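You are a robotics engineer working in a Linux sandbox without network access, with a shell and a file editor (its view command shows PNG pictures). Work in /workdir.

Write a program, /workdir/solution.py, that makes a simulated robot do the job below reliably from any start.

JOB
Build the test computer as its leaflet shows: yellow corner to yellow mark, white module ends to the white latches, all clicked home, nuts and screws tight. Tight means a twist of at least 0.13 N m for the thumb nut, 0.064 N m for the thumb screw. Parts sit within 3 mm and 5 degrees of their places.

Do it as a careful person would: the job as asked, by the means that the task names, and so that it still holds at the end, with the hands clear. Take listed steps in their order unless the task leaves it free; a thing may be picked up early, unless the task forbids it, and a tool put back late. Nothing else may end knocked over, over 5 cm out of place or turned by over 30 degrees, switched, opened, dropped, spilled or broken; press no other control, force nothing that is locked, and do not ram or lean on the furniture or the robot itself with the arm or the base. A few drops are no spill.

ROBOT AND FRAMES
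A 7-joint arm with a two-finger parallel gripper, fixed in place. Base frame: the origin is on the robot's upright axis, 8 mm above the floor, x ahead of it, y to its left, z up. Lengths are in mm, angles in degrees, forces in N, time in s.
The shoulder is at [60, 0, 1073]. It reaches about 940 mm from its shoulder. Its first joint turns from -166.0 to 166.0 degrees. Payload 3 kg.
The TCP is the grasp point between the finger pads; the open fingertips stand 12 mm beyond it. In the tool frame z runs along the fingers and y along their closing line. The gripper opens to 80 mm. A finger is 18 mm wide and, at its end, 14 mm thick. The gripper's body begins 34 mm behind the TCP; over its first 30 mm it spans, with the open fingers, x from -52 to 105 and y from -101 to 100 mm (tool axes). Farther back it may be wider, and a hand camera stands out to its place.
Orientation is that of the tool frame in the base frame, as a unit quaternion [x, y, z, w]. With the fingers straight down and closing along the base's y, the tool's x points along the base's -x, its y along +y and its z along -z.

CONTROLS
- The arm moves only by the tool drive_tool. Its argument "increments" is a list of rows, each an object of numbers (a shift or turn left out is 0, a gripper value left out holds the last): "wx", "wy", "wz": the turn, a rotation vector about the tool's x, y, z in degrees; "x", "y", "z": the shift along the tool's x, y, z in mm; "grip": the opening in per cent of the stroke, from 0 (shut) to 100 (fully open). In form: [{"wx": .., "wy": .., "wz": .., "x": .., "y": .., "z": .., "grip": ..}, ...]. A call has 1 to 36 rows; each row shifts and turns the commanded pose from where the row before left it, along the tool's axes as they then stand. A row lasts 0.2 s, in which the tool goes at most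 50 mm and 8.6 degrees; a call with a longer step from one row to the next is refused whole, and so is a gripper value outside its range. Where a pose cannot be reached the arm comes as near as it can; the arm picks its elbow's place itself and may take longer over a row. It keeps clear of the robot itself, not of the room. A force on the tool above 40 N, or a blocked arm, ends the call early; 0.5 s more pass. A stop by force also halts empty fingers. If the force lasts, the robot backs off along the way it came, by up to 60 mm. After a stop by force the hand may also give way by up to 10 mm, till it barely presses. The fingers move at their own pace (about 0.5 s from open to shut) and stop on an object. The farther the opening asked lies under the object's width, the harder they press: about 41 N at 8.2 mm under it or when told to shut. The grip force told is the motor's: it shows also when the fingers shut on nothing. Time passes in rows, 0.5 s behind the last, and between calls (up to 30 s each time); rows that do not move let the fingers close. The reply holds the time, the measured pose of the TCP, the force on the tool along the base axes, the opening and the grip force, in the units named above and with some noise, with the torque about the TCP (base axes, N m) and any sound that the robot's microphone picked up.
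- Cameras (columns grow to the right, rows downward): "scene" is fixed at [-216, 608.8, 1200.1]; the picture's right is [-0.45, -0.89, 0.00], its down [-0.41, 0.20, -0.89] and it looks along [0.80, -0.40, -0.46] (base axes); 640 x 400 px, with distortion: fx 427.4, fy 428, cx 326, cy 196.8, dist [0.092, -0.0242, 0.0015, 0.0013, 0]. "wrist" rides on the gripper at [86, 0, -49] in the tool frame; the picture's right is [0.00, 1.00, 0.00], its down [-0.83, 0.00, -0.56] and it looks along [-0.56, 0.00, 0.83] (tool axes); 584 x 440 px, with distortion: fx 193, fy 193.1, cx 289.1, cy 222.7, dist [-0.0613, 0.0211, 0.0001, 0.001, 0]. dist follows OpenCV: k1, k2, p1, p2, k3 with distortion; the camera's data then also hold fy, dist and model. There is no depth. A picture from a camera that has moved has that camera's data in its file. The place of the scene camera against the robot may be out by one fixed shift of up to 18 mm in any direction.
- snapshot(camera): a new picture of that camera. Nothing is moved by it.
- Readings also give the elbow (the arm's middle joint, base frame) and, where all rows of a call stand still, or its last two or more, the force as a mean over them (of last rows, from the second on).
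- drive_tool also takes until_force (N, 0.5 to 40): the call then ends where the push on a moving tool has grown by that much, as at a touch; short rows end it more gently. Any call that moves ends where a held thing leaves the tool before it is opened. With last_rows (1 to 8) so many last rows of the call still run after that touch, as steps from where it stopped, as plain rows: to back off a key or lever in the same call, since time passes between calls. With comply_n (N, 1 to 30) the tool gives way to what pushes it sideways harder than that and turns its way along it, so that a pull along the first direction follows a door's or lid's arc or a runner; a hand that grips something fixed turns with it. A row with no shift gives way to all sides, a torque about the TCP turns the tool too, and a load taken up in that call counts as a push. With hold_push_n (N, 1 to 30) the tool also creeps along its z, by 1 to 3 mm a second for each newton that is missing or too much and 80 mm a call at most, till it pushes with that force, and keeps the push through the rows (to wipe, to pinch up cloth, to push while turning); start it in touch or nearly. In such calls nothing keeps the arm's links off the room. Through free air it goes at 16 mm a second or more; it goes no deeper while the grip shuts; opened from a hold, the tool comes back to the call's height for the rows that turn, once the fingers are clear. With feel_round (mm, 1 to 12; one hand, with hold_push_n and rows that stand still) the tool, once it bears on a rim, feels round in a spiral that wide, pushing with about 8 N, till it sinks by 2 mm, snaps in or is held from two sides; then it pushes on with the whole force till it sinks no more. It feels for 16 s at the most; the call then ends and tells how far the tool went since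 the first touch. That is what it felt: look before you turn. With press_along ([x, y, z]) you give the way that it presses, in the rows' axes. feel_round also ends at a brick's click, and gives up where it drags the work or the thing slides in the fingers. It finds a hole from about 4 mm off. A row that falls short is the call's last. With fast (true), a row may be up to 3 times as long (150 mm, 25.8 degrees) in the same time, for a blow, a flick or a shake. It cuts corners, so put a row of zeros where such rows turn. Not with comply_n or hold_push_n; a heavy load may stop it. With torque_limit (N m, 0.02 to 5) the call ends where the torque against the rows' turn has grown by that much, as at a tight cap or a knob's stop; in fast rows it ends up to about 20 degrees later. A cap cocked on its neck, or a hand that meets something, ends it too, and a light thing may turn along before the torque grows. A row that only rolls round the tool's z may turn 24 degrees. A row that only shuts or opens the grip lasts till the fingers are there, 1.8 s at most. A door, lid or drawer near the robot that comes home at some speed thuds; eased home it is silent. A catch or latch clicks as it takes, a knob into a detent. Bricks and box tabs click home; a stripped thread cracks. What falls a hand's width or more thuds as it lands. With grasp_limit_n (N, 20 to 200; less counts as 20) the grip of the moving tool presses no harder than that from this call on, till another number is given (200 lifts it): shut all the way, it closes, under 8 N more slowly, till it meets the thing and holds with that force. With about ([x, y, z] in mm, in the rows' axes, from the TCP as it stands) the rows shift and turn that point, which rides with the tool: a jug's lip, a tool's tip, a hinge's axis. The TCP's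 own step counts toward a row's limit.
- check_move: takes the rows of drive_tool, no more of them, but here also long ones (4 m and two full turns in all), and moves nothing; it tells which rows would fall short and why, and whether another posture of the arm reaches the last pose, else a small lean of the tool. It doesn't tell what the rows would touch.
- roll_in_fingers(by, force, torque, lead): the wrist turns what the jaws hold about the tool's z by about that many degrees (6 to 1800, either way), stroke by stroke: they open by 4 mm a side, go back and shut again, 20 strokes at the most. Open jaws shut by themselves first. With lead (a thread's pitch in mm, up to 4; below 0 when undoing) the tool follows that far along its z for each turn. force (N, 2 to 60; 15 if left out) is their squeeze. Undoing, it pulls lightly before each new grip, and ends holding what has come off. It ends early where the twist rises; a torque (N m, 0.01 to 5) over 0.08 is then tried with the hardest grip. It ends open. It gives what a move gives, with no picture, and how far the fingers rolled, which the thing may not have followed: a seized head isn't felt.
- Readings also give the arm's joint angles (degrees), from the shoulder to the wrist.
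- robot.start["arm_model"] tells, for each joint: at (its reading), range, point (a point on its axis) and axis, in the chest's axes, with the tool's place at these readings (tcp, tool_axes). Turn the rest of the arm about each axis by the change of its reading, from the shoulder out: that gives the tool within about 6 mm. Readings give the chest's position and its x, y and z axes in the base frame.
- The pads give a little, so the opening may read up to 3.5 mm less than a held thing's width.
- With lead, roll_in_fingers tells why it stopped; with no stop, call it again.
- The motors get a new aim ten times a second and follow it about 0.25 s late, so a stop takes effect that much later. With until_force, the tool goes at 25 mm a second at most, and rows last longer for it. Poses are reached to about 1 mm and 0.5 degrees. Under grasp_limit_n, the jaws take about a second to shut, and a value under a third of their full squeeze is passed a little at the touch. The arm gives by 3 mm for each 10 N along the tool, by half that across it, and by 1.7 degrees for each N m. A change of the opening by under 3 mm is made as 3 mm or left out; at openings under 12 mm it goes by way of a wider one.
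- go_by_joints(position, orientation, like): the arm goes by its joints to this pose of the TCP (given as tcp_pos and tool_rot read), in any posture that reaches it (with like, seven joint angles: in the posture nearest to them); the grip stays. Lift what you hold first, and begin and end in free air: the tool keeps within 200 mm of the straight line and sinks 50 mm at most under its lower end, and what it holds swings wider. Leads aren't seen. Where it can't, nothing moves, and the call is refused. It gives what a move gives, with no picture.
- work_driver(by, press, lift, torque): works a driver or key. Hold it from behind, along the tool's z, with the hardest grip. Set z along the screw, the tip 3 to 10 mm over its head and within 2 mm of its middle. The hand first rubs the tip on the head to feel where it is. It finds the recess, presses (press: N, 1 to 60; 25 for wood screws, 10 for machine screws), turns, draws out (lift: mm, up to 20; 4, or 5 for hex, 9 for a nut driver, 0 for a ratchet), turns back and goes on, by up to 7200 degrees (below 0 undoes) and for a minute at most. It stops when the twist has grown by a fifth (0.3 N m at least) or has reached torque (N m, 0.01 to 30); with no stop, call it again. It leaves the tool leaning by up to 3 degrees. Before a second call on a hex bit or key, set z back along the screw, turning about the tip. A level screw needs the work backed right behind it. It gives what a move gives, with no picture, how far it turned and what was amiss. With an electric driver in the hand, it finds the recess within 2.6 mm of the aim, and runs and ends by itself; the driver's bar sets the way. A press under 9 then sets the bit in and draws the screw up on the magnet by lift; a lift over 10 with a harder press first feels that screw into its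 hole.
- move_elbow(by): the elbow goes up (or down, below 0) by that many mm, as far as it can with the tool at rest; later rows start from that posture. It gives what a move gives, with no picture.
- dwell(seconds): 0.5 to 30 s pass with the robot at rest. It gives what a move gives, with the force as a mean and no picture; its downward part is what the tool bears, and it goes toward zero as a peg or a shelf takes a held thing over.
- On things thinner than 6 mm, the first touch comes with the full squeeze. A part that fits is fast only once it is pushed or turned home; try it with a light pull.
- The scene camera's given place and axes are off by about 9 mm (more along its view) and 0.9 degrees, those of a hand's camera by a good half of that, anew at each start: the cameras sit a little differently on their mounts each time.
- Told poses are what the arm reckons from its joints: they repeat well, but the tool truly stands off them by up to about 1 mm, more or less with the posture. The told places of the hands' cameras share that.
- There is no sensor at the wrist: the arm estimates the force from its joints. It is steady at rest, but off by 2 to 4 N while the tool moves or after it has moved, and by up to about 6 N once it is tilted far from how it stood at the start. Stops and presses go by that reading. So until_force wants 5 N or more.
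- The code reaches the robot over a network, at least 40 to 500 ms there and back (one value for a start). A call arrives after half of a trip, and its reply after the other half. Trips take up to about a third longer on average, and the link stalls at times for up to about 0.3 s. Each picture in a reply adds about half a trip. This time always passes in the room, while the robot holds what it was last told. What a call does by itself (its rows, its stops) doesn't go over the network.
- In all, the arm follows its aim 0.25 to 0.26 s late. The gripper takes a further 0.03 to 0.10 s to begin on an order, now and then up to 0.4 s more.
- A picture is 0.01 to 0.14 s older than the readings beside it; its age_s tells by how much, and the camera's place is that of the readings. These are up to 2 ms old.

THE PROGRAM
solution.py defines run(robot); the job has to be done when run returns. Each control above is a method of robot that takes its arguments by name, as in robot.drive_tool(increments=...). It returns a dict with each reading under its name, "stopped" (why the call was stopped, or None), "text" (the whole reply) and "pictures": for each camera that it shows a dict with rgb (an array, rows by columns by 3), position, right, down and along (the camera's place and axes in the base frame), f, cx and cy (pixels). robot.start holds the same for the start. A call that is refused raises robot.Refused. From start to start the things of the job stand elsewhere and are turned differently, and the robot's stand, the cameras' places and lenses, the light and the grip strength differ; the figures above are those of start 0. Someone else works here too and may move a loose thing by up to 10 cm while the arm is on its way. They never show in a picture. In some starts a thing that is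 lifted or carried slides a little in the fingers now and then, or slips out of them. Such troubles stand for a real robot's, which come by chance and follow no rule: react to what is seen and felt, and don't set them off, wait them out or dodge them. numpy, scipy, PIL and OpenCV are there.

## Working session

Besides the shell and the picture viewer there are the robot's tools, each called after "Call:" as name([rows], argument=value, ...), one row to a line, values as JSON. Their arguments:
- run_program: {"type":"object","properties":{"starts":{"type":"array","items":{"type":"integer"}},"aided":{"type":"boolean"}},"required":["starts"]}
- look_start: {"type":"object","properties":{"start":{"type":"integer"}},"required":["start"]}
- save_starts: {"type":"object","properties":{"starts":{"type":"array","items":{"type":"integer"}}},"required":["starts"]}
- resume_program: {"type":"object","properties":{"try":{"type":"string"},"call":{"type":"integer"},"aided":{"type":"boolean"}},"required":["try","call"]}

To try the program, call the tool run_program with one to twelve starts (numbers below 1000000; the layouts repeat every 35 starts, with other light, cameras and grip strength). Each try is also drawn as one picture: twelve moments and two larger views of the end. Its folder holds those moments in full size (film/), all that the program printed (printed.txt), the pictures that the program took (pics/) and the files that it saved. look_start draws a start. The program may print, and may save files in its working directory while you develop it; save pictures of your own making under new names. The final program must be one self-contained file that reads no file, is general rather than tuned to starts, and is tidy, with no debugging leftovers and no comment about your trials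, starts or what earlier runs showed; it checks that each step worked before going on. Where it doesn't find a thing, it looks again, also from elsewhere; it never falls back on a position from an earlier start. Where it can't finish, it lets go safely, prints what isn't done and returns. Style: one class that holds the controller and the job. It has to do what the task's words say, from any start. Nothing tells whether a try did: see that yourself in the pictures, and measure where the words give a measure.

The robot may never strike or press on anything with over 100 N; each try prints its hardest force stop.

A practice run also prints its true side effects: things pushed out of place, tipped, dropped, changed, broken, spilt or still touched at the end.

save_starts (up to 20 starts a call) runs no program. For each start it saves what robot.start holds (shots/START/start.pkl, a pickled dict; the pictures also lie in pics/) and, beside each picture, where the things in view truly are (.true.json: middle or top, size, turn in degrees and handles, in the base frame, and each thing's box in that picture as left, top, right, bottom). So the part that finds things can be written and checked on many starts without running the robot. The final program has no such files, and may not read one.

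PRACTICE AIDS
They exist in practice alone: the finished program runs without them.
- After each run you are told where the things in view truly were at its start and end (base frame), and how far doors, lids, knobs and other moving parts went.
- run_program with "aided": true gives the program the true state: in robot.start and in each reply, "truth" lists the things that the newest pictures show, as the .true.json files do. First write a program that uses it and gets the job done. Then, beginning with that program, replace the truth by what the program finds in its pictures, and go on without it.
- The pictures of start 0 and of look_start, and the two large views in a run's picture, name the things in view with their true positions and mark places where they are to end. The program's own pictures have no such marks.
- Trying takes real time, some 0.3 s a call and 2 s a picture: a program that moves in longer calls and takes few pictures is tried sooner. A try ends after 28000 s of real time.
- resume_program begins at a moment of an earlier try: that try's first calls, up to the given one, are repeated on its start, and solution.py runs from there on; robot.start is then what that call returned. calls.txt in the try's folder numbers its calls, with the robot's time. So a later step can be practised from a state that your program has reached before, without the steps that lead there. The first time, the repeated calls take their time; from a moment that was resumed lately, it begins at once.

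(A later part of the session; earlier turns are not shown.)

```bash
cd /workdir; python3 dev/L.py 035_start49; echo; python3 dev/L.py 035_start58 150 215; grep -v "^#" runs/035_start58/log.txt | sed -n '205,213p' | cut -c1-330; echo; python3 dev/L.py 035_start74; cat dev/d.py; cat dev/h_base.py 2>/dev/null || ls dev
```

```text
21:scene 0.5 [ -1.7 -32.8 13.1] ypr [1. 0.5 0.5] 57:STOCK [('nut', (0.8))] 66:cpu2.2@218,-82,-9 FIT69(0,0,11;-90,0,180)->55,-5 h1.67 c36.2/37.5 76:! row 6: the held thing left the tool[insert, travel, find_way, follow, glide, drive] cp77
86:cpu0.2@177,120,10 104:cpu0.04@218,-82,-14 114:cpu0.04@218,-82,-14 123:cpu0.12@-348,-178,-21 132:cpu0.12@-245,-76,8 178:cpu0.13@-348,-178,-21 187:cpu0.05@-495,-182,-30 196:cpu0.02@-43,-188,-13 196:GIVE UP Traceback (most recent call last): 198:END [[('cpu', (55.0, -5.0, 4.0))], [('sink', (55.0, -5.0, 8.4))], [('nut', (55.0, -57.0, 15.0)), ('nut', (55.0

168:p1e(-0.3,0.0,-0.1) I1.8(0.1,0.6,-0.3)z0.4 cp180
189:nut1.3@22,-159,-13 MOVE179(-7,0,26;180,64,180)->60,-150 h1.3 c16.8/17.6 197:GO HOME cp211
211:GO HOME 211:! a pose is out of reach [next_move, examine, close_views, look, travel] cp212
212:GO HOME 212:! a pose is out of reach [next_move, examine, close_views, look, travel] cp213
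215:GO HOME 215:! a pose is out of reach [next_move, examine, close_views, look, travel]
205 [323] drive_tool {'increments': '7 rows grip None'} -> {'t': 319.1, 'tcp_pos': [436.8, 145.8, 771.2], 'force': [0.1, 0.3, 0.9], 'mean force': [0.16, 0.28, 0.89], 'ft_torque': [-0.13, 0.32, -0.01], 'opening': 16.8, 'grip_force': 26.7, 'joint angles': [27.0, 29.4, -23.8, 149.2, 109.2, 73.3, -171.9]}
206 [324] drive_tool {'increments': '4 rows grip None'} -> {'t': 320.7, 'tcp_pos': [436.6, 146.0, 768.7], 'force': [1.4, 0.0, 0.8], 'mean force': [1.34, 0.02, 0.7], 'ft_torque': [-0.1, 0.37, 0.1], 'opening': 16.8, 'grip_force': 27.0, 'joint angles': [26.9, 29.9, -23.6, 148.9, 109.4, 73.5, -172.1]}
207 [326] drive_tool {'increments': '4 rows grip None'} -> {'t': 322.3, 'tcp_pos': [436.5, 146.1, 768.5], 'force': [0.4, -0.1, 8.5], 'mean force': [0.19, -0.13, 8.52], 'ft_torque': [-0.05, 0.42, 0.16], 'opening': 16.8, 'grip_force': 27.3, 'joint angles': [26.8, 30.0, -23.6, 148.9, 109.5, 73.7, -172.6]}
208 [327] drive_tool {'increments': '3 rows grip None'} -> {'t': 323.7, 'tcp_pos': [436.5, 146.0, 768.5], 'force': [1.7, -0.7, 0.7], 'mean force': [1.7, -0.71, 0.94], 'ft_torque': [-0.07, 0.36, 0.14], 'opening': 16.8, 'grip_force': 27.0, 'joint angles': [26.9, 29.9, -23.6, 149.0, 109.6, 73.4, -172.6]}
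209 [328] drive_tool {'increments': '3 rows grip 39.5', 'grasp_limit_n': 200} -> {'t': 325.3, 'tcp_pos': [436.5, 146.0, 768.5], 'force': [1.8, -0.5, 0.7], 'mean force': [1.83, -0.47, 0.68], 'ft_torque': [-0.06, 0.36, 0.14], 'opening': 31.9, 'grip_force': 0.1, 'joint angles': [26.9, 29.9, -23.6, 149.0, 109.6, 73.4, -172.6]}
210 [329] drive_tool {'increments': '5 rows grip None'} -> {'t': 327.0, 'tcp_pos': [427.4, 113.2, 785.3], 'force': [0.1, 0.2, 1.1], 'ft_torque': [-0.02, 0.3, 0.05], 'opening': 31.9, 'grip_force': 0.0, 'joint angles': [24.6, 26.4, -27.2, 151.7, 103.5, 74.0, -172.4]}
211 [329] drive_tool {'increments': '2 rows grip None'} -> {'t': 328.2, 'tcp_pos': [427.4, 113.3, 785.1], 'force': [0.2, 0.2, 1.2], 'mean force': [0.12, 0.17, 1.15], 'ft_torque': [-0.02, 0.29, 0.04], 'opening': 31.9, 'grip_force': 0.1, 'joint angles': [24.6, 26.4, -27.2, 151.7, 103.5, 74.0, -172.4]}
212 [331] drive_tool {'increments': '2 rows grip None'} -> {'t': 330.2, 'tcp_pos': [427.4, 113.3, 785.2], 'force': [0.1, 0.1, 1.1], 'mean force': [0.13, 0.11, 1.16], 'ft_torque': [-0.02, 0.3, 0.04], 'opening': 31.9, 'grip_force': 0.0, 'joint angles': [24.6, 26.4, -27.2, 151.7, 103.5, 74.0, -172.4]}
213 [333] drive_tool {'increments': '2 rows grip None'} -> {'t': 332.2, 'tcp_pos': [427.4, 113.3, 785.2], 'force': [0.1, 0.2, 1.2], 'mean force': [0.09, 0.17, 1.14], 'ft_torque': [-0.02, 0.3, 0.04], 'opening': 31.9, 'grip_force': 0.1, 'joint angles': [24.6, 26.4, -27.2, 151.7, 103.5, 74.0, -172.4]}

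21:scene 0.48 [26.1 23.3 19.3] ypr [-1. 0.4 0.5] 66:card@-290,66,-22 66:STOCK [('sink', 0.0)] 75:cpu3.27@236,-142,-8 FIT69(0,0,11;-90,0,180)->55,-5 h0.0 78:! the cpu is not where it was [pick] cp79
88:cpu2.91@236,-142,-8 FIT69(0,0,11;0,0,180)->55,-5 h0.0 c36.5/37.5 106:p1e(0.3,0.6,0.4) I2.68(0.0,0.2,0.3)z0.1 cp118
128:sink0.0@None 173:sink0.0@123,-232,-21 173:GIVE UP Traceback (most recent call last): 176:END [[], [('sink', (55.0, -5.0, 8.4))], [('nut', (55.0, -57.0, 15.0)), ('nut', (55.0, 47.0, 15.0))], [('fan', 
import sys,glob,time; sys.path[:0]=['/workdir/dev']
from u import sheet,zoom,pickle
from built import *
np.set_printoptions(suppress=True,precision=2,linewidth=190)
def fmt(F):
    return '%s ypr %s'%(np.round(F[:3,3],1),np.round(Rotation.from_matrix(F[:3,:3]).as_euler('ZYX',degrees=True),1))
def shots(run):
    f=open(f'/workdir/runs/{run}/shots.pkl','rb'); out=[]
    try:
        while 1: out.append(pickle.load(f))
    except EOFError: return out
def cps(run): return sorted(int(x.split('_')[-1][:-4]) for x in glob.glob(f'/workdir/runs/{run}/cp_*.pkl'))
def builder(run,n=None):
    b=Builder.__new__(Builder); c=cps(run); n=c[-1] if n is None else max([k for k in c if k<=n] or c[:1])
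    vars(b).update(pickle.load(open(f'/workdir/runs/{run}/cp_{n}.pkl','rb')))
    if b.gains.max()>5e-4: b.gains=np.float32(b.gains/200)
    b.covers={}; b.views=[]; b.setbacks=getattr(b,'setbacks',[])
    for t in b.things: t.shape=SHAPES.get(t.kind,t.shape); t.fitted=getattr(t,'fitted',t.kind=='board')
    if np.isscalar(getattr(b,'edge',0)): b.edge=b.board@FRONT_EDGE
    return b
def view(b,s):
    p=dict(s['pic']); p['rgb']=cv2.imdecode(p['rgb'],1); b.opening=s['opening']; h=b.held; b.held=None
    v=b.prepare(p,s['cam']=='wrist'); b.held=h; v.n=s['n']; v.truth=s['truth']; v.held=s['held']; return v
def rgb(v): return np.clip(v.image[...,:3]*v.gains*255,0,255).astype(np.uint8)
def ortho(v,F,xr,yr,res,img=None):
    xs=np.arange(xr[0],xr[1],res); ys=np.arange(yr[1],yr[0],-res)
    P=carry(F,np.stack(list(np.meshgrid(xs,ys))+[np.zeros((len(ys),len(xs)))],-1)); px=project(v,P).astype(np.float32)
    w=cv2.remap(cv2.erode(np.float32(free_range(v,all_pixels(v,1))>500),np.ones((7,7)),borderValue=0),px,None,1)*unit(v.eye[:3,3]-P)[...,2]
    return cv2.remap(rgb(v) if img is None else img,px,None,cv2.INTER_LINEAR),w
def mosaic(vs,F,xr=(-620,700),yr=(-290,400),res=1.5):
    o=[ortho(v,F,xr,yr,res) for v in vs]; k=np.argmax([w for _,w in o],0)
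    return np.take_along_axis(np.array([i for i,_ in o]),k[None,...,None],0)[0].copy()
def draw(v,shape,F,size=300,pad=14,screens=(),marks=True):
    px=project(v,carry(F,outline(shape))); lo=np.maximum(px.min(0)-pad,-20); hi=np.minimum(px.max(0)+pad,(604,460))
    if (hi<=lo).any(): return np.zeros((10,10,3),np.uint8)
    c=(lo+hi)/2; w=max(hi-lo); lo=c-w/2; scale=size/w
    im=zoom(rgb(v),*c,w,w,scale); e=visible_edges(v,shape,F,screens)
    for p,n,cr in zip(e.pixels,e.normal,e.crease):
        q=(p-lo)*scale; t=np.array([n[1],-n[0]])*1.0
        if marks: cv2.line(im,tuple(np.int32((q-t)*16)),tuple(np.int32((q+t)*16)),(0,255,255) if cr else (255,0,255),1,cv2.LINE_AA,4)
    return im
SURVEYS=['010_start0','009_start1','009_start2']+['010_start%d'%k for k in range(3,14)]+['011_start%d'%k for k in (15,22)]+['027_start%d'%k for k in (14,16,17,18,19,20,24,26,27,28,30,32)]
def truths(vs):
    T={}
    for v in vs:
        for t in v.truth or []: T[t['name'],tuple(np.round(np.array(t['centre'])/6))]=t
    out=[]
    for t in T.values():
        if not any(o['name']==t['name'] and norm(np.subtract(o['centre'],t['centre']))<9 for o in out): out.append(t)
    return out
import pickle, time, traceback, os, warnings
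warnings.simplefilter('ignore', UserWarning)
np.set_printoptions(suppress=True, precision=2, linewidth=200)
def fmt(F):
    return '%s ypr %s' % (np.round(F[:3, 3], 1), np.round(Rotation.from_matrix(F[:3, :3]).as_euler('ZYX', degrees=True), 1))
class Spy:
    """wraps the robot: counts calls, logs them, stores pictures"""
    def __init__(s, robot, n0=0):
        s._r = robot; s.start = robot.start; s.Refused = robot.Refused; s.n = n0; s.log = open('log.txt', 'w'); s.owner = None; s.t0 = time.time(); s.t = 0
        s.truth = robot.start.get('truth')
    def __getattr__(s, name):
        f = getattr(s._r, name)
        def call(**kw):
            s.n += 1
            try: r = f(**kw)
            except s.Refused as e:
                s.log.write('%d %s REFUSED %s\n' % (s.n, name, e)); s.log.flush(); raise
            s.t = r.get('t', s.t)
            k = {a: (b if a != 'increments' else '%d rows grip %s' % (len(b), b[-1].get('grip'))) for a, b in kw.items()}
            skip = ('text', 'pictures', 'truth', 'elbow', 'chest position', 'chest axes', 'tool_rot', 'taken', "joints allow a turn about the tool's z of")
            s.log.write('%d [%.0f] %s %s -> %s\n' % (s.n, time.time() - s.t0, name, k, {a: b for a, b in r.items() if a not in skip and b is not None})); s.log.flush()
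            if name == 'snapshot':
                s.truth = r.get('truth'); o = s.owner
                pic = dict(r['pictures'][kw['camera']]); pic['rgb'] = cv2.imencode('.png', pic['rgb'])[1]
                pickle.dump(dict(n=s.n, cam=kw['camera'], pic=pic, truth=s.truth, opening=o.opening, held=o.held and (o.held.kind, o.held.grip)), open('shots.pkl', 'ab'))
            return r
        return call
def say(*a):
    SPY.log.write('# %d t=%.0f ' % (SPY.n, SPY.t) + ' '.join(str(x) for x in a) + '\n'); SPY.log.flush()
def state(b):
    d = {k: v for k, v in vars(b).items() if k not in ('robot', 'overview', 'covers', 'reading', 'views') and not callable(v)}
    d['things'] = [Record(**{**vars(t), 'shape': None}) for t in b.things]; d['held'] = next((c for c, t in zip(d['things'], b.things) if t is b.held), None)
    d['scene'] = b.scene and Record(eye=b.scene.eye, gains=b.scene.gains)
    d['reading'] = {k: v for k, v in b.reading.items() if k != 'pictures'}
    return d
def checkpoint(b, tag):
    say('CHECKPOINT', tag); pickle.dump(state(b), open('cp_%d.pkl' % SPY.n, 'wb'))
def begin(robot, cp=None):
    global SPY
    SPY = Spy(robot, int(cp.split('_')[-1]) if cp else 0)
    if cp:
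        b = Builder.__new__(Builder); vars(b).update(pickle.load(open('/workdir/runs/%s.pkl' % cp, 'rb'))); b.robot = SPY; b.overview = []; b.covers = {}; b.views = []; b.setbacks = getattr(b, 'setbacks', [])
        for t in b.things: t.shape = SHAPES[t.kind]; t.doubted = False; t.mishaps = getattr(t, 'mishaps', 0)
        if 'tcp_pos' in robot.start: b.note(robot.start)
    else:
        b = Builder(SPY)
    SPY.owner = b
    return b
TN = {'stick in its stand': 'boot stick', 'processor on its stand': 'processor', 'memory module': 'long memory module'}
def err(t, frame=None):
    c = carry(t.frame if frame is None else frame, t.shape.middle)
    T = [x for x in SPY.truth or [] if x['name'] == TN.get(t.kind, t.kind)]
    if not T: return ''
    x = min(T, key=lambda x: norm(c - x['centre']))
    return 'ERR %s yaw %s tilt %s z %s' % (np.round(c - x['centre'], 1), x['yaw'], x['tilt'], x['foot_top_z'])
def get(b, kind, k=0): return [t for t in b.things if t.kind == kind][k]
def rep(b, tag, goal=None):
    r = b.reading; F = b.tool @ b.held.grip if b.held else b.tool
    say(tag, fmt(inverse(b.board if goal is None else goal) @ F), 'F', r.get('mean force', r['force']), 'T', r['ft_torque'], 'op', r['opening'], {k: v for k, v in r.items() if k not in ('t', 'tcp_pos', 'tool_rot', 'force', 'mean force', 'ft_torque', 'opening', 'grip_force', 'joint angles', 'elbow', 'chest position', 'chest axes', 'text', 'pictures', 'truth', 'stops so far', "joints allow a turn about the tool's z of") and v is not None and not k.startswith('stopped ')})
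def slid(tool, f, t):
    s = step_of(inverse(tool) @ f @ inverse(t.grip)); return '%.1f %.1f %.1fd' % (s[0], s[2], np.degrees(s[4]))
```

```bash
cd /workdir/dev; export OMP_NUM_THREADS=1 OPENBLAS_NUM_THREADS=1; cat sh2.py t31.py; grep -v "^#" ../runs/035_start49/log.txt | sed -n '72,86p' | cut -c1-300; python3 sh2.py 1 035_start49:80,83,86,13
```

```text
from d import *
f=float(sys.argv[1]); ims=[];L=[]
for a in sys.argv[2:]:
    r,ns=a.split(':'); b=builder(r,0); S=shots(r)
    for n in map(int,ns.split(',')):
        s=min(S,key=lambda s:abs(s['n']-n)); L.append(r[9:]+':%d'%s['n'])
        ims.append(cv2.resize(rgb(view(b,s))[:330,70:-70],None,fx=f,fy=f,interpolation=cv2.INTER_AREA if f<1 else cv2.INTER_CUBIC))
sheet(ims,min(len(ims),int(3.2/f)),labels=L)
from d import *
run=sys.argv[1]; n=int(sys.argv[2]); b=builder(run,n)
S=[s for s in shots(run) if s['n']<80 and s['cam']=='wrist'][3:]
vs=[view(b,s) for s in S]
m=mosaic(vs,b.board@shift(z=BENCH),(-600,560),(-240,330),1.1)
print(carry(inverse(b.board),b.shoulder))
for t in b.things:
    if t.frame is not None and not t.fitted: print(t.kind,fmt(inverse(b.board)@t.frame))
cv2.imwrite('/workdir/v/a.png',m[:,:,::-1])
72 [124] drive_tool {'increments': '5 rows grip None', 'until_force': 16} -> {'t': 94.3, 'tcp_pos': [559.9, -13.8, 781.9], 'force': [-0.9, -1.1, -0.9], 'ft_torque': [0.14, -0.25, -0.3], 'opening': 36.2, 'grip_force': 33.2, 'joint angles': [20.2, 26.7, -18.5, 134.9, 22.9, 21.3, -26.7]}
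73 [125] drive_tool {'increments': '4 rows grip None'} -> {'t': 95.8, 'tcp_pos': [559.5, -14.1, 816.8], 'force': [0.0, -0.4, -0.6], 'ft_torque': [0.12, -0.12, -0.3], 'opening': 36.2, 'grip_force': 33.1, 'joint angles': [22.8, 21.4, -22.1, 136.4, 18.6, 25.1, -23.6]}
74 [126] snapshot {'camera': 'wrist'} -> {}
75 [127] check_move {'increments': '7 rows grip None'} -> {'every row is in reach': ''}
76 [129] drive_tool {'increments': '9 rows grip None'} -> {'stopped': 'stopped in row 6: the held thing left the tool; the commanded pose is now the measured one', 't': 98.3, 'tcp_pos': [538.3, 155.4, 848.1], 'force': [0.1, 0.0, -0.5], 'ft_torque': [-0.01, -0.03, -0.14], 'opening': 0.0, 'grip_force'
77 [130] drive_tool {'increments': '2 rows grip None'} -> {'t': 99.4, 'tcp_pos': [538.4, 155.4, 847.8], 'force': [-0.1, 0.2, -0.9], 'mean force': [-0.04, 0.2, -0.91], 'ft_torque': [0.03, -0.08, -0.12], 'opening': 0.0, 'grip_force': 23.0, 'joint angles': [36.8, 16.2, -17.8, 136.7, 10.6, 28.3, -21.2]}
78 [130] check_move {'increments': '3 rows grip None'} -> {'every row is in reach': ''}
79 [131] drive_tool {'increments': '5 rows grip 100.0'} -> {'t': 101.4, 'tcp_pos': [596.0, 198.2, 845.5], 'force': [-0.3, -0.4, 0.1], 'mean force': [0.1, -0.3, 0.07], 'ft_torque': [0.03, -0.27, -0.1], 'opening': 80.0, 'grip_force': 0.0, 'joint angles': [36.0, 24.9, -15.3, 122.5, 11.7, 33.9, -20.7]}
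80 [131] snapshot {'camera': 'wrist'} -> {}
81 [132] check_move {'increments': '4 rows grip None'} -> {'every row is in reach': ''}
82 [133] drive_tool {'increments': '6 rows grip 100.0'} -> {'t': 103.9, 'tcp_pos': [595.4, 138.3, 848.7], 'force': [-0.3, 1.0, 1.0], 'mean force': [-0.61, 0.92, 1.22], 'ft_torque': [-0.12, 0.02, -0.4], 'opening': 80.0, 'grip_force': 0.0, 'joint angles': [18.7, 20.0, -1.4, 138.5, 18.2, 1.6, -48.9]}
83 [133] snapshot {'camera': 'wrist'} -> {}
84 [134] check_move {'increments': '8 rows grip None'} -> {'every row is in reach': ''}
85 [135] drive_tool {'increments': '10 rows grip 100.0'} -> {'t': 107.2, 'tcp_pos': [574.1, 202.3, 847.6], 'force': [1.0, 1.4, 1.0], 'mean force': [0.77, 1.39, 0.65], 'ft_torque': [-0.08, 0.03, -0.36], 'opening': 80.0, 'grip_force': 0.1, 'joint angles': [43.0, 21.6, -15.6, 137.1, 34.9, 2.9, 6.8]}
86 [136] snapshot {'camera': 'wrist'} -> {}
```

View /workdir/v/a.png

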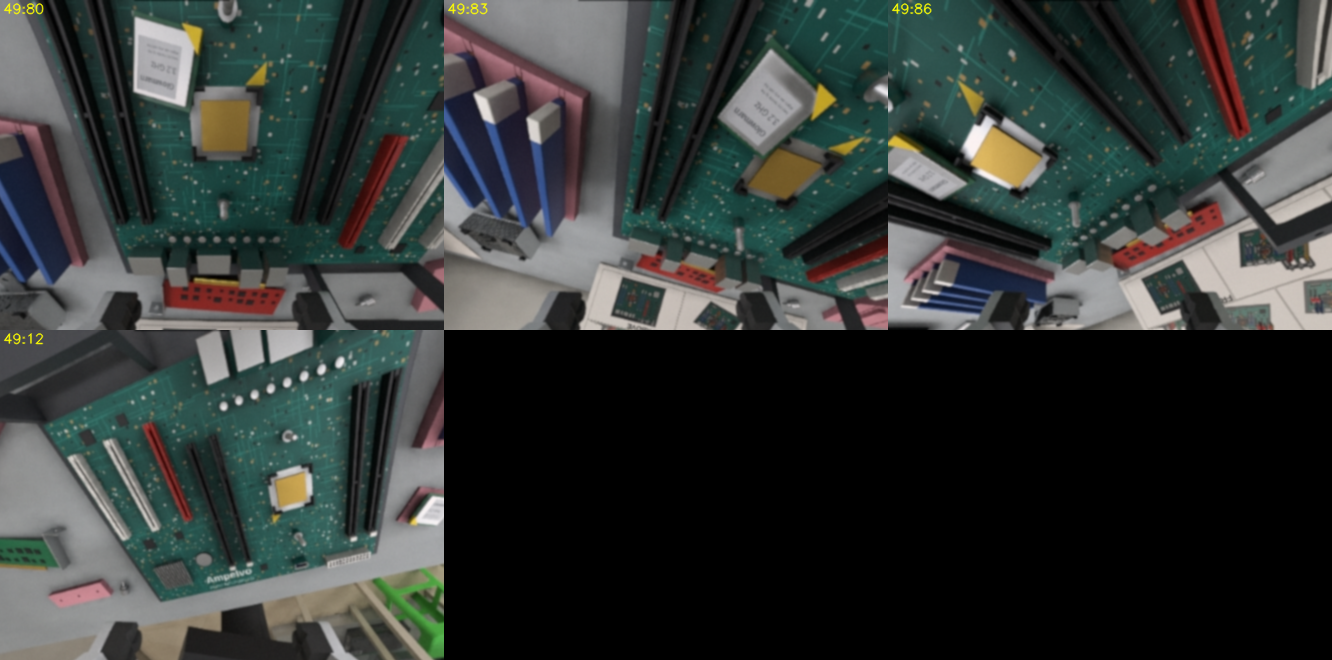

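```bash
cd /workdir; for r in runs/03[0245]_* runs/02[89]_*; do r=$(basename $r); python3 dev/L.py $r | grep -E "left the tool|slipped" | sed -E "s/^/$r /" | cut -c1-260; done; echo; for r in runs/03[045]_*; do r=$(basename $r); echo -n "$r:$(python3 dev/L.py $r | grep -o SLID | wc -l)/$(python3 dev/L.py $r | wc -l) "; done
```

```text
030_start1 303:nut1.71@123,194,-13 MOVE159(-4,0,15;90,0,90)->-400,-121 h2.16 c29.4/30.0 <thud> 313:! row 15: the held thing left the tool[put_down, travel, glide, drive] cp314
030_start1 608:mod0.99@286,112,-16 FIT48(0,0,42;-90,0,180)->117,-5 h6.11 c5.3/6 615:! row 4: the held thing left the tool[pick, glide, drive] cp616
030_start23 202:sink2.24@-448,-86,-22 FIT33(0,0,31;0,0,180)->55,-5 h1.74 c55.9/56 212:! row 5: the held thing left the tool[insert, travel, glide, drive] cp213
030_start4 107:sink2.53@408,47,-22 FIT30(0,0,31;0,0,180)->55,-5 h2.09 c55.8/56 114:! row 4: the held thing left the tool[pick, glide, drive] cp122
030_start4 391:nut1.29@-361,-154,-12 FIT65(-7,0,25;180,41,180)->55,47 h2.51 c16.7/17.7 397:! row 5: the held thing left the tool[pick, glide, drive] cp399
030_start4 622:mod0.94@241,84,-16 FIT50(0,0,42;-90,0,180)->-7,-5 h4.02 c5.4/6 629:! row 4: the held thing left the tool[pick, glide, drive] cp630
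030_start6 274:nut1.54@271,193,-13 MOVE107(-6,0,22;180,-76,0)->364,85 h1.33 c16.6/17.6 281:! row 4: the held thing left the tool[pick, glide, drive] cp282
030_start6 808:net4.39@-314,-204,-17 MOVE180(9,20,26;90,-0,-90)->-403,-162 h4.64 c51.8/52.9 818:! row 24: the held thing left the tool[put_down, travel, glide, drive] cp819
030_start9 179:nut1.5@487,-89,-13 FIT125(-7,0,25;180,46,180)->55,-57 h1.88 c16.8/17.7 186:! row 4: the held thing left the tool[pick, glide, drive] cp187
034_start36 191:nut1.83@461,-70,-13 FIT86(-7,0,25;180,41,180)->55,-57 h2.63 c16.5/17.7 199:ERR0.0,-1.9,-0.1 <thud> 201:! row 4: the held thing left the tool[insert, travel, find_way, follow, glide, drive] cp202
034_start36 1365:stick1.49@357,-129,-17 FIT23(0,0,40;180,0,180)->55,-100 h3.59 c8.1/8.4 1373:ERR0.2,-2.1,-0.4 1375:! row 29: the held thing left the tool[insert, travel, find_way, follow, glide, drive] cp1376
034_start42 164:nut1.54@223,-84,-13 MOVE116(-4,0,23;0,90,0)->-304,-140 h1.6 c16.6/17.6 <thud> 174:! row 15: the held thing left the tool[put_down, travel, find_way, follow, glide, drive] cp175
034_start42 184:nut1.51@-254,-43,-13 193:nut1.02@-254,-42,-14 MOVE182(-7,3,15;-116,-0,-90)->198,-50 h2.03 c29.5/30.0 203:! row 17: the held thing left the tool[put_down, travel, find_way, follow, glide, drive] cp204
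035_start45 994:screw1.04@-199,-25,-17 FIT100(-9,0,21;180,46,180)->-138,135 h1.23 c12.7/13.5 1001:! row 5: the held thing left the tool[pick, glide, drive] cp1003
035_start49 21:scene 0.5 [ -1.7 -32.8 13.1] ypr [1. 0.5 0.5] 57:STOCK [('nut', (0.8))] 66:cpu2.2@218,-82,-9 FIT69(0,0,11;-90,0,180)->55,-5 h1.67 c36.2/37.5 76:! row 6: the held thing left the tool[insert, travel, find_way, follow, glide, drive] cp77

030_start1:2/23 030_start2:6/47 030_start21:8/26 030_start23:11/26 030_start4:1/23 030_start6:1/18 030_start8:7/25 030_start9:3/13 034_start36:4/30 034_start37:3/27 034_start38:4/25 034_start39:2/43 034_start40:0/24 034_start42:0/7 034_start44:4/25 034_start56:1/48 035_start105:2/31 035_start45:4/23 035_start49:0/2 035_start52:6/46 035_start58:0/7 035_start60:3/23 035_start62:0/25 035_start65:4/36 035_start74:0/3 
```

```bash
cd /workdir; cat src/b_vision.py
```

```text
from a_geom import *  # DEV
# ---------------------------------------------------------------- colours

# Hue range in degrees and saturation range of each paint, after white balance.
HUES = {"teal": (152, 190, 0.30, 1.2), "green": (80, 154, 0.15, 1.2), "yellow": (33, 62, 0.42, 1.2),
        "red": (-9, 13, 0.48, 1.2), "orange": (14, 32, 0.56, 1.2), "copper": (9, 29, 0.40, 0.85),
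        "blue": (208, 240, 0.35, 1.2), "pink": (-28, 4, 0.17, 0.52)}
PAINTS = list(HUES) + ["nickel", "white", "black", "metal", "fins", "any"]
BEYOND = len(PAINTS)


def ramp(values, edge, width):
    """From 0 to 1 as the values pass an edge; from 1 to 0 if the width is negative."""
    return np.minimum(np.maximum(values * (1 / width) + (0.5 - edge / width), 0), 1)


def colours(view, pixels):
    """Hue, saturation, lightness and local contrast at these pixels; the bench's lightness is about 0.55."""
    return tones(sample(view.image, pixels), view.gains)


def tones(values, gains):
    out = np.empty((4,) + values.shape[:-1], np.float32)
    if values.size:
        balanced = (values[..., :3] * gains + 0.02).astype(np.float32).reshape(1, -1, 3)
        out[:3] = cv2.cvtColor(balanced, cv2.COLOR_RGB2HSV)[0].T.reshape(out[:3].shape)
        out[3] = values[..., 3] / 20000
    return out


def likeness(colour, paint):
    """From 0 to 1, how much colours look like a paint."""
    hue, strength, light, _ = colour
    if paint in HUES:
        low, high, weakest, strongest = HUES[paint]
        off = np.abs(hue - (low + high) / 2 % 360)
        return (ramp(np.minimum(off, 360 - off), (high - low) / 2, -8) * ramp(strength, weakest, 0.14)
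                * ramp(strength, strongest, -0.14) * ramp(light * strength, 0.03, 0.03))
    if paint == "nickel":
        return ramp(strength, 0.26, -0.16) * ramp(light, 0.17, 0.14)
    if paint == "white":
        return ramp(strength, 0.3, -0.2) * ramp(light, 0.33, 0.25)
    if paint == "black":
        return ramp(light, 0.42, -0.2) * ramp(light * strength, 0.1, -0.08)
    if paint in ("metal", "fins"):
        return 0.4 + 0.6 * ramp(strength, 0.3, -0.25)
    return np.full_like(hue, 0.8)


def showing(colour, paint):
    """Like likeness, but the smooth grey of the bench does not pass for metal or for any paint."""
    _, strength, light, contrast = colour
    like = likeness(colour, paint)
    if paint == "nickel":
        like *= ramp(contrast, 0.018, 0.024)
    if paint in ("metal", "fins", "any"):
        odd = 0.55 * ramp(light, 0.42, -0.1) if paint == "fins" else ramp(strength, 0.22, 0.1)
        like *= np.maximum(np.maximum(ramp(contrast, 0.035, 0.04), ramp(light, 0.8, 0.15)), odd)
    return like


def evidence(colour, paint):
    """From -1 to 1, whether colours are those of a part with that paint; about 0 where it is dark."""
    like = showing(colour, paint)
    if paint in HUES:
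        like = np.maximum(like, 0.42 * ramp(colour[2], 0.24, -0.12))
    return (2 * like - 1) * (paint != "any")


# ---------------------------------------------------------------- shapes

def block(x, y, z, paint, edges=True):
    """A box from its ranges along the axes; a single number is a width about zero."""
    low, high = np.array([(-s / 2, s / 2) if np.isscalar(s) else sorted(s) for s in (x, y, z)], float).T
    return Record(low=low, high=high, paint=PAINTS.index(paint), round=False, edges=edges)


def rod(x, y, diameter, z, paint, edges=True):
    """A cylinder along z."""
    solid = block(about(x, diameter), about(y, diameter), z, paint, edges)
    solid.round = True
    return solid


def about(middle, width):
    return middle - width / 2, middle + width / 2


def make_shape(solids, spacing=2.5):
    """Gathers solids into arrays, with sample points along their edges."""
    shape = Record(solids=solids, spacing=spacing, **{name: np.array([getattr(solid, name) for solid in solids])
                                                      for name in ("low", "high", "paint", "round")})
    rows = []
    for index, solid in enumerate(solids):
        size = solid.high - solid.low
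        counts = np.clip(size / spacing, 1, 24).astype(int)
        shares = [(np.arange(count) + 0.5) / count for count in counts]
        if solid.edges and solid.round:
            for angle in np.linspace(0, 2 * np.pi, max(8, 3 * counts[0]), endpoint=False):
                cos, sin = np.cos(angle), np.sin(angle)
                rows += [(index, 0.5 + cos / 2, 0.5 + sin / 2, end, -sin, cos, 0, 0) for end in (0, 1)]
            rows += [(index, 0.5, 0.5, share, 0, 0, 1, side)
                     for share in shares[2] for side in (-1, 1) if size[2] > 1.5]
        elif solid.edges:
            for axis, first, second in itertools.product(np.flatnonzero(size > 1.5), (0, 1), (0, 1)):
                rows += [(index, *np.roll([share, first, second], axis), *np.eye(3)[axis], 0)
                         for share in shares[axis]]
    rows = np.array(rows).reshape(-1, 8)
    shape.owner, shape.share, shape.tangent, shape.flank = (
        rows[:, 0].astype(int), rows[:, 1:4], rows[:, 4:7], rows[:, 7])
    shape.middle = (shape.low.min(0) + shape.high.max(0)) / 2
    shape.size = shape.high.max(0) - shape.low.min(0)
    return shape


def cast(shape, eye, ways, grow=0.0):
    """Rays from one point in the shape's frame: distance, solid and face axis of their first hits."""
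    middle, half = (shape.low + shape.high) / 2 - eye, (shape.high - shape.low) / 2 + grow
    solid, ray = np.nonzero((middle @ ways.T) ** 2 > (norm(middle) ** 2 - norm(half) ** 2)[:, None])
    way, middle, half = ways.T[:, ray] + 1e-9, middle.T[:, solid], half.T[:, solid]
    centre, span = middle / way, half / np.abs(way)
    curved = np.flatnonzero(shape.round[solid])
    if len(curved):
        (dx, dy), (x, y) = way[:2, curved], middle[:2, curved]
        flat = dx * dx + dy * dy
        inside = half[0, curved] ** 2 * flat - (x * dy - y * dx) ** 2
        centre[:2, curved] = (x * dx + y * dy) / flat
        span[:2, curved] = np.copysign(np.sqrt(np.abs(inside)), inside) / flat
    enter, leave = centre - span, centre + span
    distance = np.maximum(np.maximum(enter[0], enter[1]), enter[2])
    hits = np.flatnonzero((distance < np.minimum(np.minimum(leave[0], leave[1]), leave[2])) & (distance > 0))
    hits = hits[np.argsort(-distance[hits], kind="stable")]
    first, which, face = np.full(len(ways), 1e6), np.full(len(ways), -1), np.full(len(ways), -1)
    first[ray[hits]], which[ray[hits]], face[ray[hits]] = distance[hits], solid[hits], enter[:, hits].argmax(0)
    return first, which, face


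def screen(shape, frame):
    """A shape at a pose, as something that may hide other things."""
    return Record(shape=shape, back=inverse(frame), ball=(*carry(frame, shape.middle), norm(shape.size) / 2))


def in_sight(view, points, screens, grow=1.0, slack=3.0):
    """Which points lie in the picture with neither the hand nor one of the screens before them."""
    pixels, eye = project(view, points), view.eye[:3, 3]
    lengths = norm(points - eye)
    inside = (pixels > 4) & (pixels < view.size - 5)
    seen = inside[:, 0] & inside[:, 1] & (free_range(view, pixels) > lengths - 3)
    if screens and seen.any():
        ways = (points - eye) / lengths[:, None]
        balls = np.array([each.ball for each in screens])
        middles = balls[:, :3] - eye
        near = (middles @ ways.T) ** 2 > (norm(middles) ** 2 - (balls[:, 3] + grow) ** 2)[:, None]
        for k in np.flatnonzero(near.any(1)):
            index = np.flatnonzero(seen & near[k])
            shape, back = screens[k].shape, screens[k].back
            ends = carry(back, np.vstack([eye, points[index] - slack * ways[index]])).T - shape.middle[:, None]
            if np.all(np.maximum(ends.min(1), -ends.max(1)) < shape.size / 2 + grow):
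                first = cast(shape, carry(back, eye), ways[index] @ back[:3, :3].T, grow)[0]
                seen[index] = first > lengths[index] - slack
    return seen


def cover_of(view, shape, frame):
    """For every second pixel, how far away a shape lies there."""
    ways = rays(view, all_pixels(view, 2)) @ frame[:3, :3]
    eye = carry(inverse(frame), view.eye[:3, 3])
    ranges = [cast(shape, eye, part, 0.5)[0] for part in np.array_split(ways.reshape(-1, 3), 10)]
    return np.concatenate(ranges).reshape(ways.shape[:2]).astype(np.float32)


# ---------------------------------------------------------------- fitting shapes to pictures

def edge_points(shape, eye):
    low, size = shape.low[shape.owner], (shape.high - shape.low)[shape.owner]
    points = low + size * shape.share
    toward = eye[:2] - points[:, :2]
    swing = np.arccos(np.minimum(size[:, 0] / 2 / np.maximum(norm(toward), 1e-6), 1))
    angle = np.arctan2(toward[:, 1], toward[:, 0]) + shape.flank * swing
    points[:, :2] += (np.abs(shape.flank) * size[:, 0] / 2)[:, None] * np.c_[np.cos(angle), np.sin(angle)]
    return points


def visible_edges(view, shape, frame, screens=()):
    """The edge points of a shape that the view should show, with the paints on their two sides."""
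    eye = carry(inverse(frame), view.eye[:3, 3])
    points = edge_points(shape, eye)
    index = np.flatnonzero(cast(shape, eye, unit(points - eye), -0.02)[0] > norm(points - eye) - 0.3)
    index = index[in_sight(view, carry(frame, points[index]), screens)]
    points, tangent = points[index], shape.tangent[index]
    way = unit(points - eye)
    across = unit(np.cross(tangent, way))
    sides = [cast(shape, eye, unit(way + side * across * 0.9 / view.focal[0])) for side in (-1, 1)]
    paints = np.array([np.where(side[1] < 0, BEYOND, shape.paint[side[1]]) for side in sides])
    crease = paints[0] == paints[1]
    keep = (~crease | (sides[0][2] != sides[1][2])) & (norm(np.cross(tangent, way)) > 0.2)
    pixels = project(view, carry(frame, points))
    along = unit(project(view, carry(frame, points + 0.1 * tangent)) - pixels)
    normal = np.c_[-along[:, 1], along[:, 0]]
    normal *= np.sign(np.sum(normal * (project(view, carry(frame, points + 0.1 * across)) - pixels), 1))[:, None]
    return Record(index=index[keep], points=points[keep], pixels=pixels[keep], normal=normal[keep],
                  paints=paints[:, keep], crease=crease[keep])


def match_edges(view, edges, reach):
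    """Seeks each edge along its normal; adds how far off it lies, in pixels, and how well it shows."""
    steps = np.arange(-np.ceil(reach) - 2, np.ceil(reach) + 2.1, 0.5)
    lines = edges.pixels[:, None] + edges.normal[:, None] * steps[:, None]
    sideways = (edges.normal[:, ::-1] * (0.7, -0.7))[:, None]
    values = sum(sample(view.image, lines + side * sideways) * np.float32(0.5) for side in (-1, 1))
    colour = tones(values, view.gains)
    change = (values[:, 4:-2, :3] - values[:, 2:-4, :3]) * view.gains
    slope = np.sqrt(np.abs(1.5 * norm(change) ** 2 - 3.5 * (change @ np.full(3, 1 / 3)) ** 2))
    slope *= 0.7 / (0.2 + colour[2].mean(1, keepdims=True))
    warm = np.any(edges.paints == PAINTS.index("nickel"), axis=0) & ~edges.crease
    warmth = np.log(values[warm, :, :3] + 800) @ (1, -0.5, -0.5)
    slope[warm] = np.hypot(0.7 * slope[warm], 2.0 * (warmth[:, 4:-2] - warmth[:, 2:-4]))
    fits = np.ones((2,) + slope.shape)
    for paint in np.unique(edges.paints[edges.paints < BEYOND]):
        for side, near in ((0, np.s_[:-6]), (1, np.s_[6:])):
            rows = edges.paints[side] == paint
            fits[side, rows] = 0.12 + 0.88 * likeness(colour[:, rows, near], PAINTS[paint])
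            if paint < len(HUES):
                rows = (edges.paints[side] == BEYOND) & (edges.paints[1 - side] == paint)
                fits[side, rows] = 1 - 0.6 * likeness(colour[:, rows, near], PAINTS[paint])
    peak = (slope[:, 1:-1] >= slope[:, :-2]) & (slope[:, 1:-1] > slope[:, 2:])
    clear = np.maximum(slope - 0.006, 0)
    quality = (clear / (clear + 0.025) * fits[0] * fits[1])[:, 1:-1] * peak
    best = np.argmax(quality * np.exp(-0.5 * (steps[4:-4] / reach) ** 2), axis=1)
    row = np.arange(len(best))
    before, top, after = (slope[row, best + k] for k in range(3))
    edges.offset = steps[4:-4][best] + 0.25 * np.clip((after - before) / (2 * top - before - after + 1e-9), -1, 1)
    edges.quality = quality[row, best]
    return edges


def edge_rows(view, frame, edges):
    """How the edge offsets change with a small motion of the shape in its own frame."""
    seen = inverse(view.eye) @ frame
    base = to_pixels(view, carry(seen, edges.points))
    slide = np.column_stack([np.sum((to_pixels(view, carry(seen, edges.points + 0.01 * axis)) - base)
                                    * edges.normal, 1) / 0.01 for axis in np.eye(3)])
    return np.hstack([slide, np.cross(edges.points, slide)])


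def edge_weights(edges, misses, reach):
    scale = max(0.45, 0.35 * reach)
    return edges.quality * np.where(edges.crease, 0.4, 1.0) / (1 + (misses / scale) ** 2) ** 2


def spread(shift_mm, turn_degrees):
    """Standard deviations of a pose along and about three axes."""
    return np.r_[np.ones(3) * shift_mm, np.radians(np.ones(3) * turn_degrees)]


def solve_edges(found, rows, reach, doubt, gone):
    """The step that brings matched edges together, heedless of outliers, and the share that then fit."""
    edges = Record(**{name: np.concatenate([getattr(each, name) for each in found])
                      for name in ("offset", "quality", "crease")})
    step = np.zeros(len(doubt))
    if len(rows) < 8:
        return step, 0.0
    for width in (3, 1.5, 1, 1):
        weights = edge_weights(edges, edges.offset - rows @ step, reach * width)
        step = np.linalg.solve((rows.T * weights) @ rows + np.diag(doubt ** -2.0),
                               (rows.T * weights) @ edges.offset - gone / doubt ** 2)
    close = edges.quality * np.exp(-0.5 * ((edges.offset - rows @ step) / 0.7) ** 2)
    return step, np.average(close, weights=np.where(edges.crease, 0.2, 1.0))


def fit_shape(views, shape, frame, doubt, anchor=None, reaches=(8, 5, 3, 2, 2), screens=(), expected=None):
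    """Moves a shape till its edges lie on those of the views.

    doubt tells how far it may move from the expected pose, along and about the anchor's axes.
    Returns the pose and a score from 0 to 1.
    """
    expected = frame if expected is None else expected
    anchor = pose(None, carry(expected, shape.middle)) if anchor is None else anchor
    local = inverse(expected) @ anchor
    score = 0.0
    for reach in reaches:
        found = [match_edges(view, visible_edges(view, shape, frame, screens), reach) for view in views]
        rows = np.vstack([edge_rows(view, frame, each) for view, each in zip(views, found)]) @ adjoint(local)
        step, score = solve_edges(found, rows, reach, doubt, step_of(inverse(anchor) @ frame @ local))
        frame = frame @ local @ nudge(step) @ inverse(local)
    return frame, score


def skin(shape, spacing):
    """Points on the outer faces of a shape, with their normals, paints and areas."""
    rows = []
    for solid in shape.solids:
        size, middle = solid.high - solid.low, (solid.high + solid.low) / 2
        counts = np.maximum(np.round(size / spacing), 1).astype(int)
        lines = [solid.low[k] + size[k] * (np.arange(counts[k]) + 0.5) / counts[k] for k in range(3)]
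        for axis, side in itertools.product((2,) if solid.round else range(3), (-1, 1)):
            level = [middle[axis] + side * size[axis] / 2]
            area = np.prod(np.delete(size / counts, axis))
            rows += [(*point, *(side * np.eye(3)[axis]), solid.paint, area)
                     for point in itertools.product(*lines[:axis], level, *lines[axis + 1:])
                     if not solid.round or norm(point[:2] - middle[:2]) < size[0] / 2]
        around = max(6, 3 * counts[0]) if solid.round else 0
        for angle in np.linspace(0, 2 * np.pi, around, endpoint=False):
            out = np.array([np.cos(angle), np.sin(angle)])
            rows += [(*(middle[:2] + out * size[0] / 2), z, *out, 0, solid.paint,
                      np.pi * size[0] * size[2] / around / counts[2]) for z in lines[2]]
    rows = np.array(rows)
    rows = rows[distance_to(shape, rows[:, :3] + 0.03 * rows[:, 3:6]) > 0.01]
    return Record(points=rows[:, :3], normals=rows[:, 3:6], paint=rows[:, 6].astype(int), area=rows[:, 7])


def distance_to(shape, points):
    """Signed distances of points, given in the shape's frame, from its surface."""
    half = (shape.high - shape.low) / 2
    off = np.abs(points[:, None] - (shape.high + shape.low) / 2)
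    over = off - half
    over[:, shape.round, 0] = norm(off[:, shape.round, :2]) - half[shape.round, 0]
    over[:, shape.round, 1] = -1e3
    return (norm(np.maximum(over, 0)) + np.minimum(over.max(2), 0)).min(1)


def outline(shape):
    """Points along all edges of a shape."""
    if not hasattr(shape, "outline"):
        points = []
        for solid in shape.solids:
            size, middle = solid.high - solid.low, (solid.high + solid.low) / 2
            lines = [np.linspace(solid.low[k], solid.high[k], int(size[k] / shape.spacing) + 2) for k in range(3)]
            if solid.round:
                points += [(*(middle[:2] + size[0] / 2 * np.array([np.cos(angle), np.sin(angle)])), z)
                           for angle in np.arange(12) * np.pi / 6 for z in (*lines[2][:-1:3], solid.high[2])]
            else:
                ends = list(zip(solid.low, solid.high))
                for axis in range(3):
                    points += itertools.product(*ends[:axis], lines[axis], *ends[axis + 1:])
        shape.outline = np.unique(np.round(points, 1), axis=0)
    return shape.outline


def gap(first, first_frame, second, second_frame, limit):
    """The distance between two shapes, or the limit if that is less."""
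    reach = (norm(first.size) + norm(second.size)) / 2
    if norm(carry(first_frame, first.middle) - carry(second_frame, second.middle)) < reach + limit:
        relative = inverse(first_frame) @ second_frame
        for shape, other, frame in ((first, second, relative), (second, first, inverse(relative))):
            points = carry(frame, outline(other))
            near = np.all(np.abs(points - shape.middle) < shape.size / 2 + limit, axis=1)
            if near.any():
                limit = min(limit, distance_to(shape, points[near]).min())
    return limit


def blobs(mask, least):
    """The middles of a mask's connected regions, the largest first."""
    _, _, stats, middles = cv2.connectedComponentsWithStats(mask.astype(np.uint8))
    areas = stats[:, cv2.CC_STAT_AREA]
    return [middles[k] for k in 1 + np.argsort(-areas[1:]) if areas[k] >= least]


def fit_mount(views, shape, frame, error, reaches):
    """Fits the camera's error on its mount together with the pose of a level shape seen from all round."""
    doubt = np.r_[spread(30, (0.03, 0.03, 5)), spread(8, 1)]
    score = 0.0
    for reach in reaches:
        found, rows = [], []
        for view in views:
            view.eye = view.told @ error
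            found.append(match_edges(view, visible_edges(view, shape, frame), reach))
            own = edge_rows(view, frame, found[-1])
            rows.append(np.hstack([own, -own @ adjoint(inverse(frame) @ view.eye)]))
        level = pose(turn(Z, heading(frame[:, 0]))[:3, :3], frame[:3, 3])
        step, score = solve_edges(found, np.vstack(rows), reach, doubt,
                                  np.r_[step_of(inverse(level) @ frame), step_of(error)])
        frame, error = frame @ nudge(step[:6]), error @ nudge(step[6:])
    for view in views:
        view.eye = view.told @ error
    return frame, error, score


DIRECTIONS = unit(np.array([way for way in itertools.product(range(-2, 3), repeat=3) if np.abs(way).max() == 2]))


def patches(shape):
    """A coarse skin, with the directions from which each of its points can be seen."""
    if not hasattr(shape, "patches"):
        sides = np.sort(shape.size)
        shape.patches = faces = skin(shape, np.sqrt(sides[2] * (sides[1] + sides[0]) / 130))
        large = faces.area > 0.08 * np.median(faces.area)
        for name, values in list(vars(faces).items()):
            setattr(faces, name, values[large])
        eyes = shape.middle + DIRECTIONS * 8 * sides[2]
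        faces.open = np.array([(faces.normals @ way < 0.05) | (
            cast(shape, eye, unit(faces.points - eye))[0] > norm(faces.points - eye) - 0.2)
            for way, eye in zip(DIRECTIONS, eyes)])
    return shape.patches


def exposed(view, shape, frames, screens=()):
    """For each of many poses, the pixels of a shape's patches and the areas with which the view shows them."""
    faces, seen = patches(shape), inverse(view.eye) @ frames
    ways = -unit(np.einsum("kji,kj->ki", seen[:, :3, :3], seen[:, :3, 3]) + shape.middle)
    shown = np.maximum(ways @ faces.normals.T, 0) * faces.area * faces.open[np.argmax(ways @ DIRECTIONS.T, 1)]
    local = np.float32(seen[:, :3, :3] @ faces.points.T + seen[:, :3, 3:]).transpose(0, 2, 1)
    pixels = to_pixels(view, local)
    if screens:
        return pixels, shown * in_sight(view, carry(view.eye, local.reshape(-1, 3)), screens).reshape(shown.shape)
    return pixels, shown * (free_range(view, pixels) > 1.1 * local[..., 2])


def agreement(views, shape, frames, screens=()):
    """For each of many poses, how well the views show the shape's paints there: in all, and from -1 to 1."""
    paints = patches(shape).paint
    total, count = np.zeros(len(frames)), np.zeros(len(frames))
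    for view in views:
        pixels, shown = exposed(view, shape, frames, screens)
        for paint in np.unique(paints):
            rows, columns = np.nonzero((paints == paint) & (shown > 0))
            votes = evidence(colours(view, pixels[rows, columns]), PAINTS[paint]) * shown[rows, columns]
            total += np.bincount(rows, votes, len(frames))
        count += shown.sum(1)
    return total, total / np.maximum(count, 1e-6)


def search_shape(views, shape, frames, doubt, rounds=9, keep=4):
    """Improves the best of many guessed poses by random steps; returns them with their agreement."""
    chance = np.random.default_rng(0)
    frames = np.array(frames)
    totals = np.concatenate([agreement(views, shape, frames[k:k + 200])[0] for k in range(0, len(frames), 200)])
    leaders = []
    for frame in frames[np.argsort(-totals)[:150]]:
        if len(leaders) < keep and all(apart(frame, other)[1] > 35 or apart(frame, other)[0] > 40
                                       for other in leaders):
            leaders.append(frame)
    found = []
    for frame in leaders:
        for scale in np.geomspace(1, 0.12, rounds):
            steps = chance.normal(size=(48, 6)) * doubt * scale
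            steps[0] = 0
            middle = pose(None, carry(frame, shape.middle))
            tried = middle @ np.array([nudge(step) for step in steps]) @ inverse(middle) @ frame
            best = np.argsort(-agreement(views, shape, tried)[0])[:5]
            frame = middle @ nudge(np.average(steps[best], 0, (6, 4, 3, 2, 1))) @ inverse(middle) @ frame
        total, share = agreement(views, shape, frame[None])
        found.append(Record(frame=frame, total=total[0], share=share[0]))
    return sorted(found, key=lambda each: -each.total)
```

```bash
cd /workdir/dev; export OMP_NUM_THREADS=1 OPENBLAS_NUM_THREADS=1; python3 t31.py 035_start74 80 | head -3; cp ../v/a.png ../v/b.png; python3 sh2.py 0.8 035_start74:78,58,61,75 035_start52:53,56
```

```text
[ -92.83 -489.29  313.15]
pedestal [ -92.8 -489.3  313.2] ypr [12.9 -0.   0. ]
flanks [  0.  250.  -21.6] ypr [ -0.    0.  -26.8]
```

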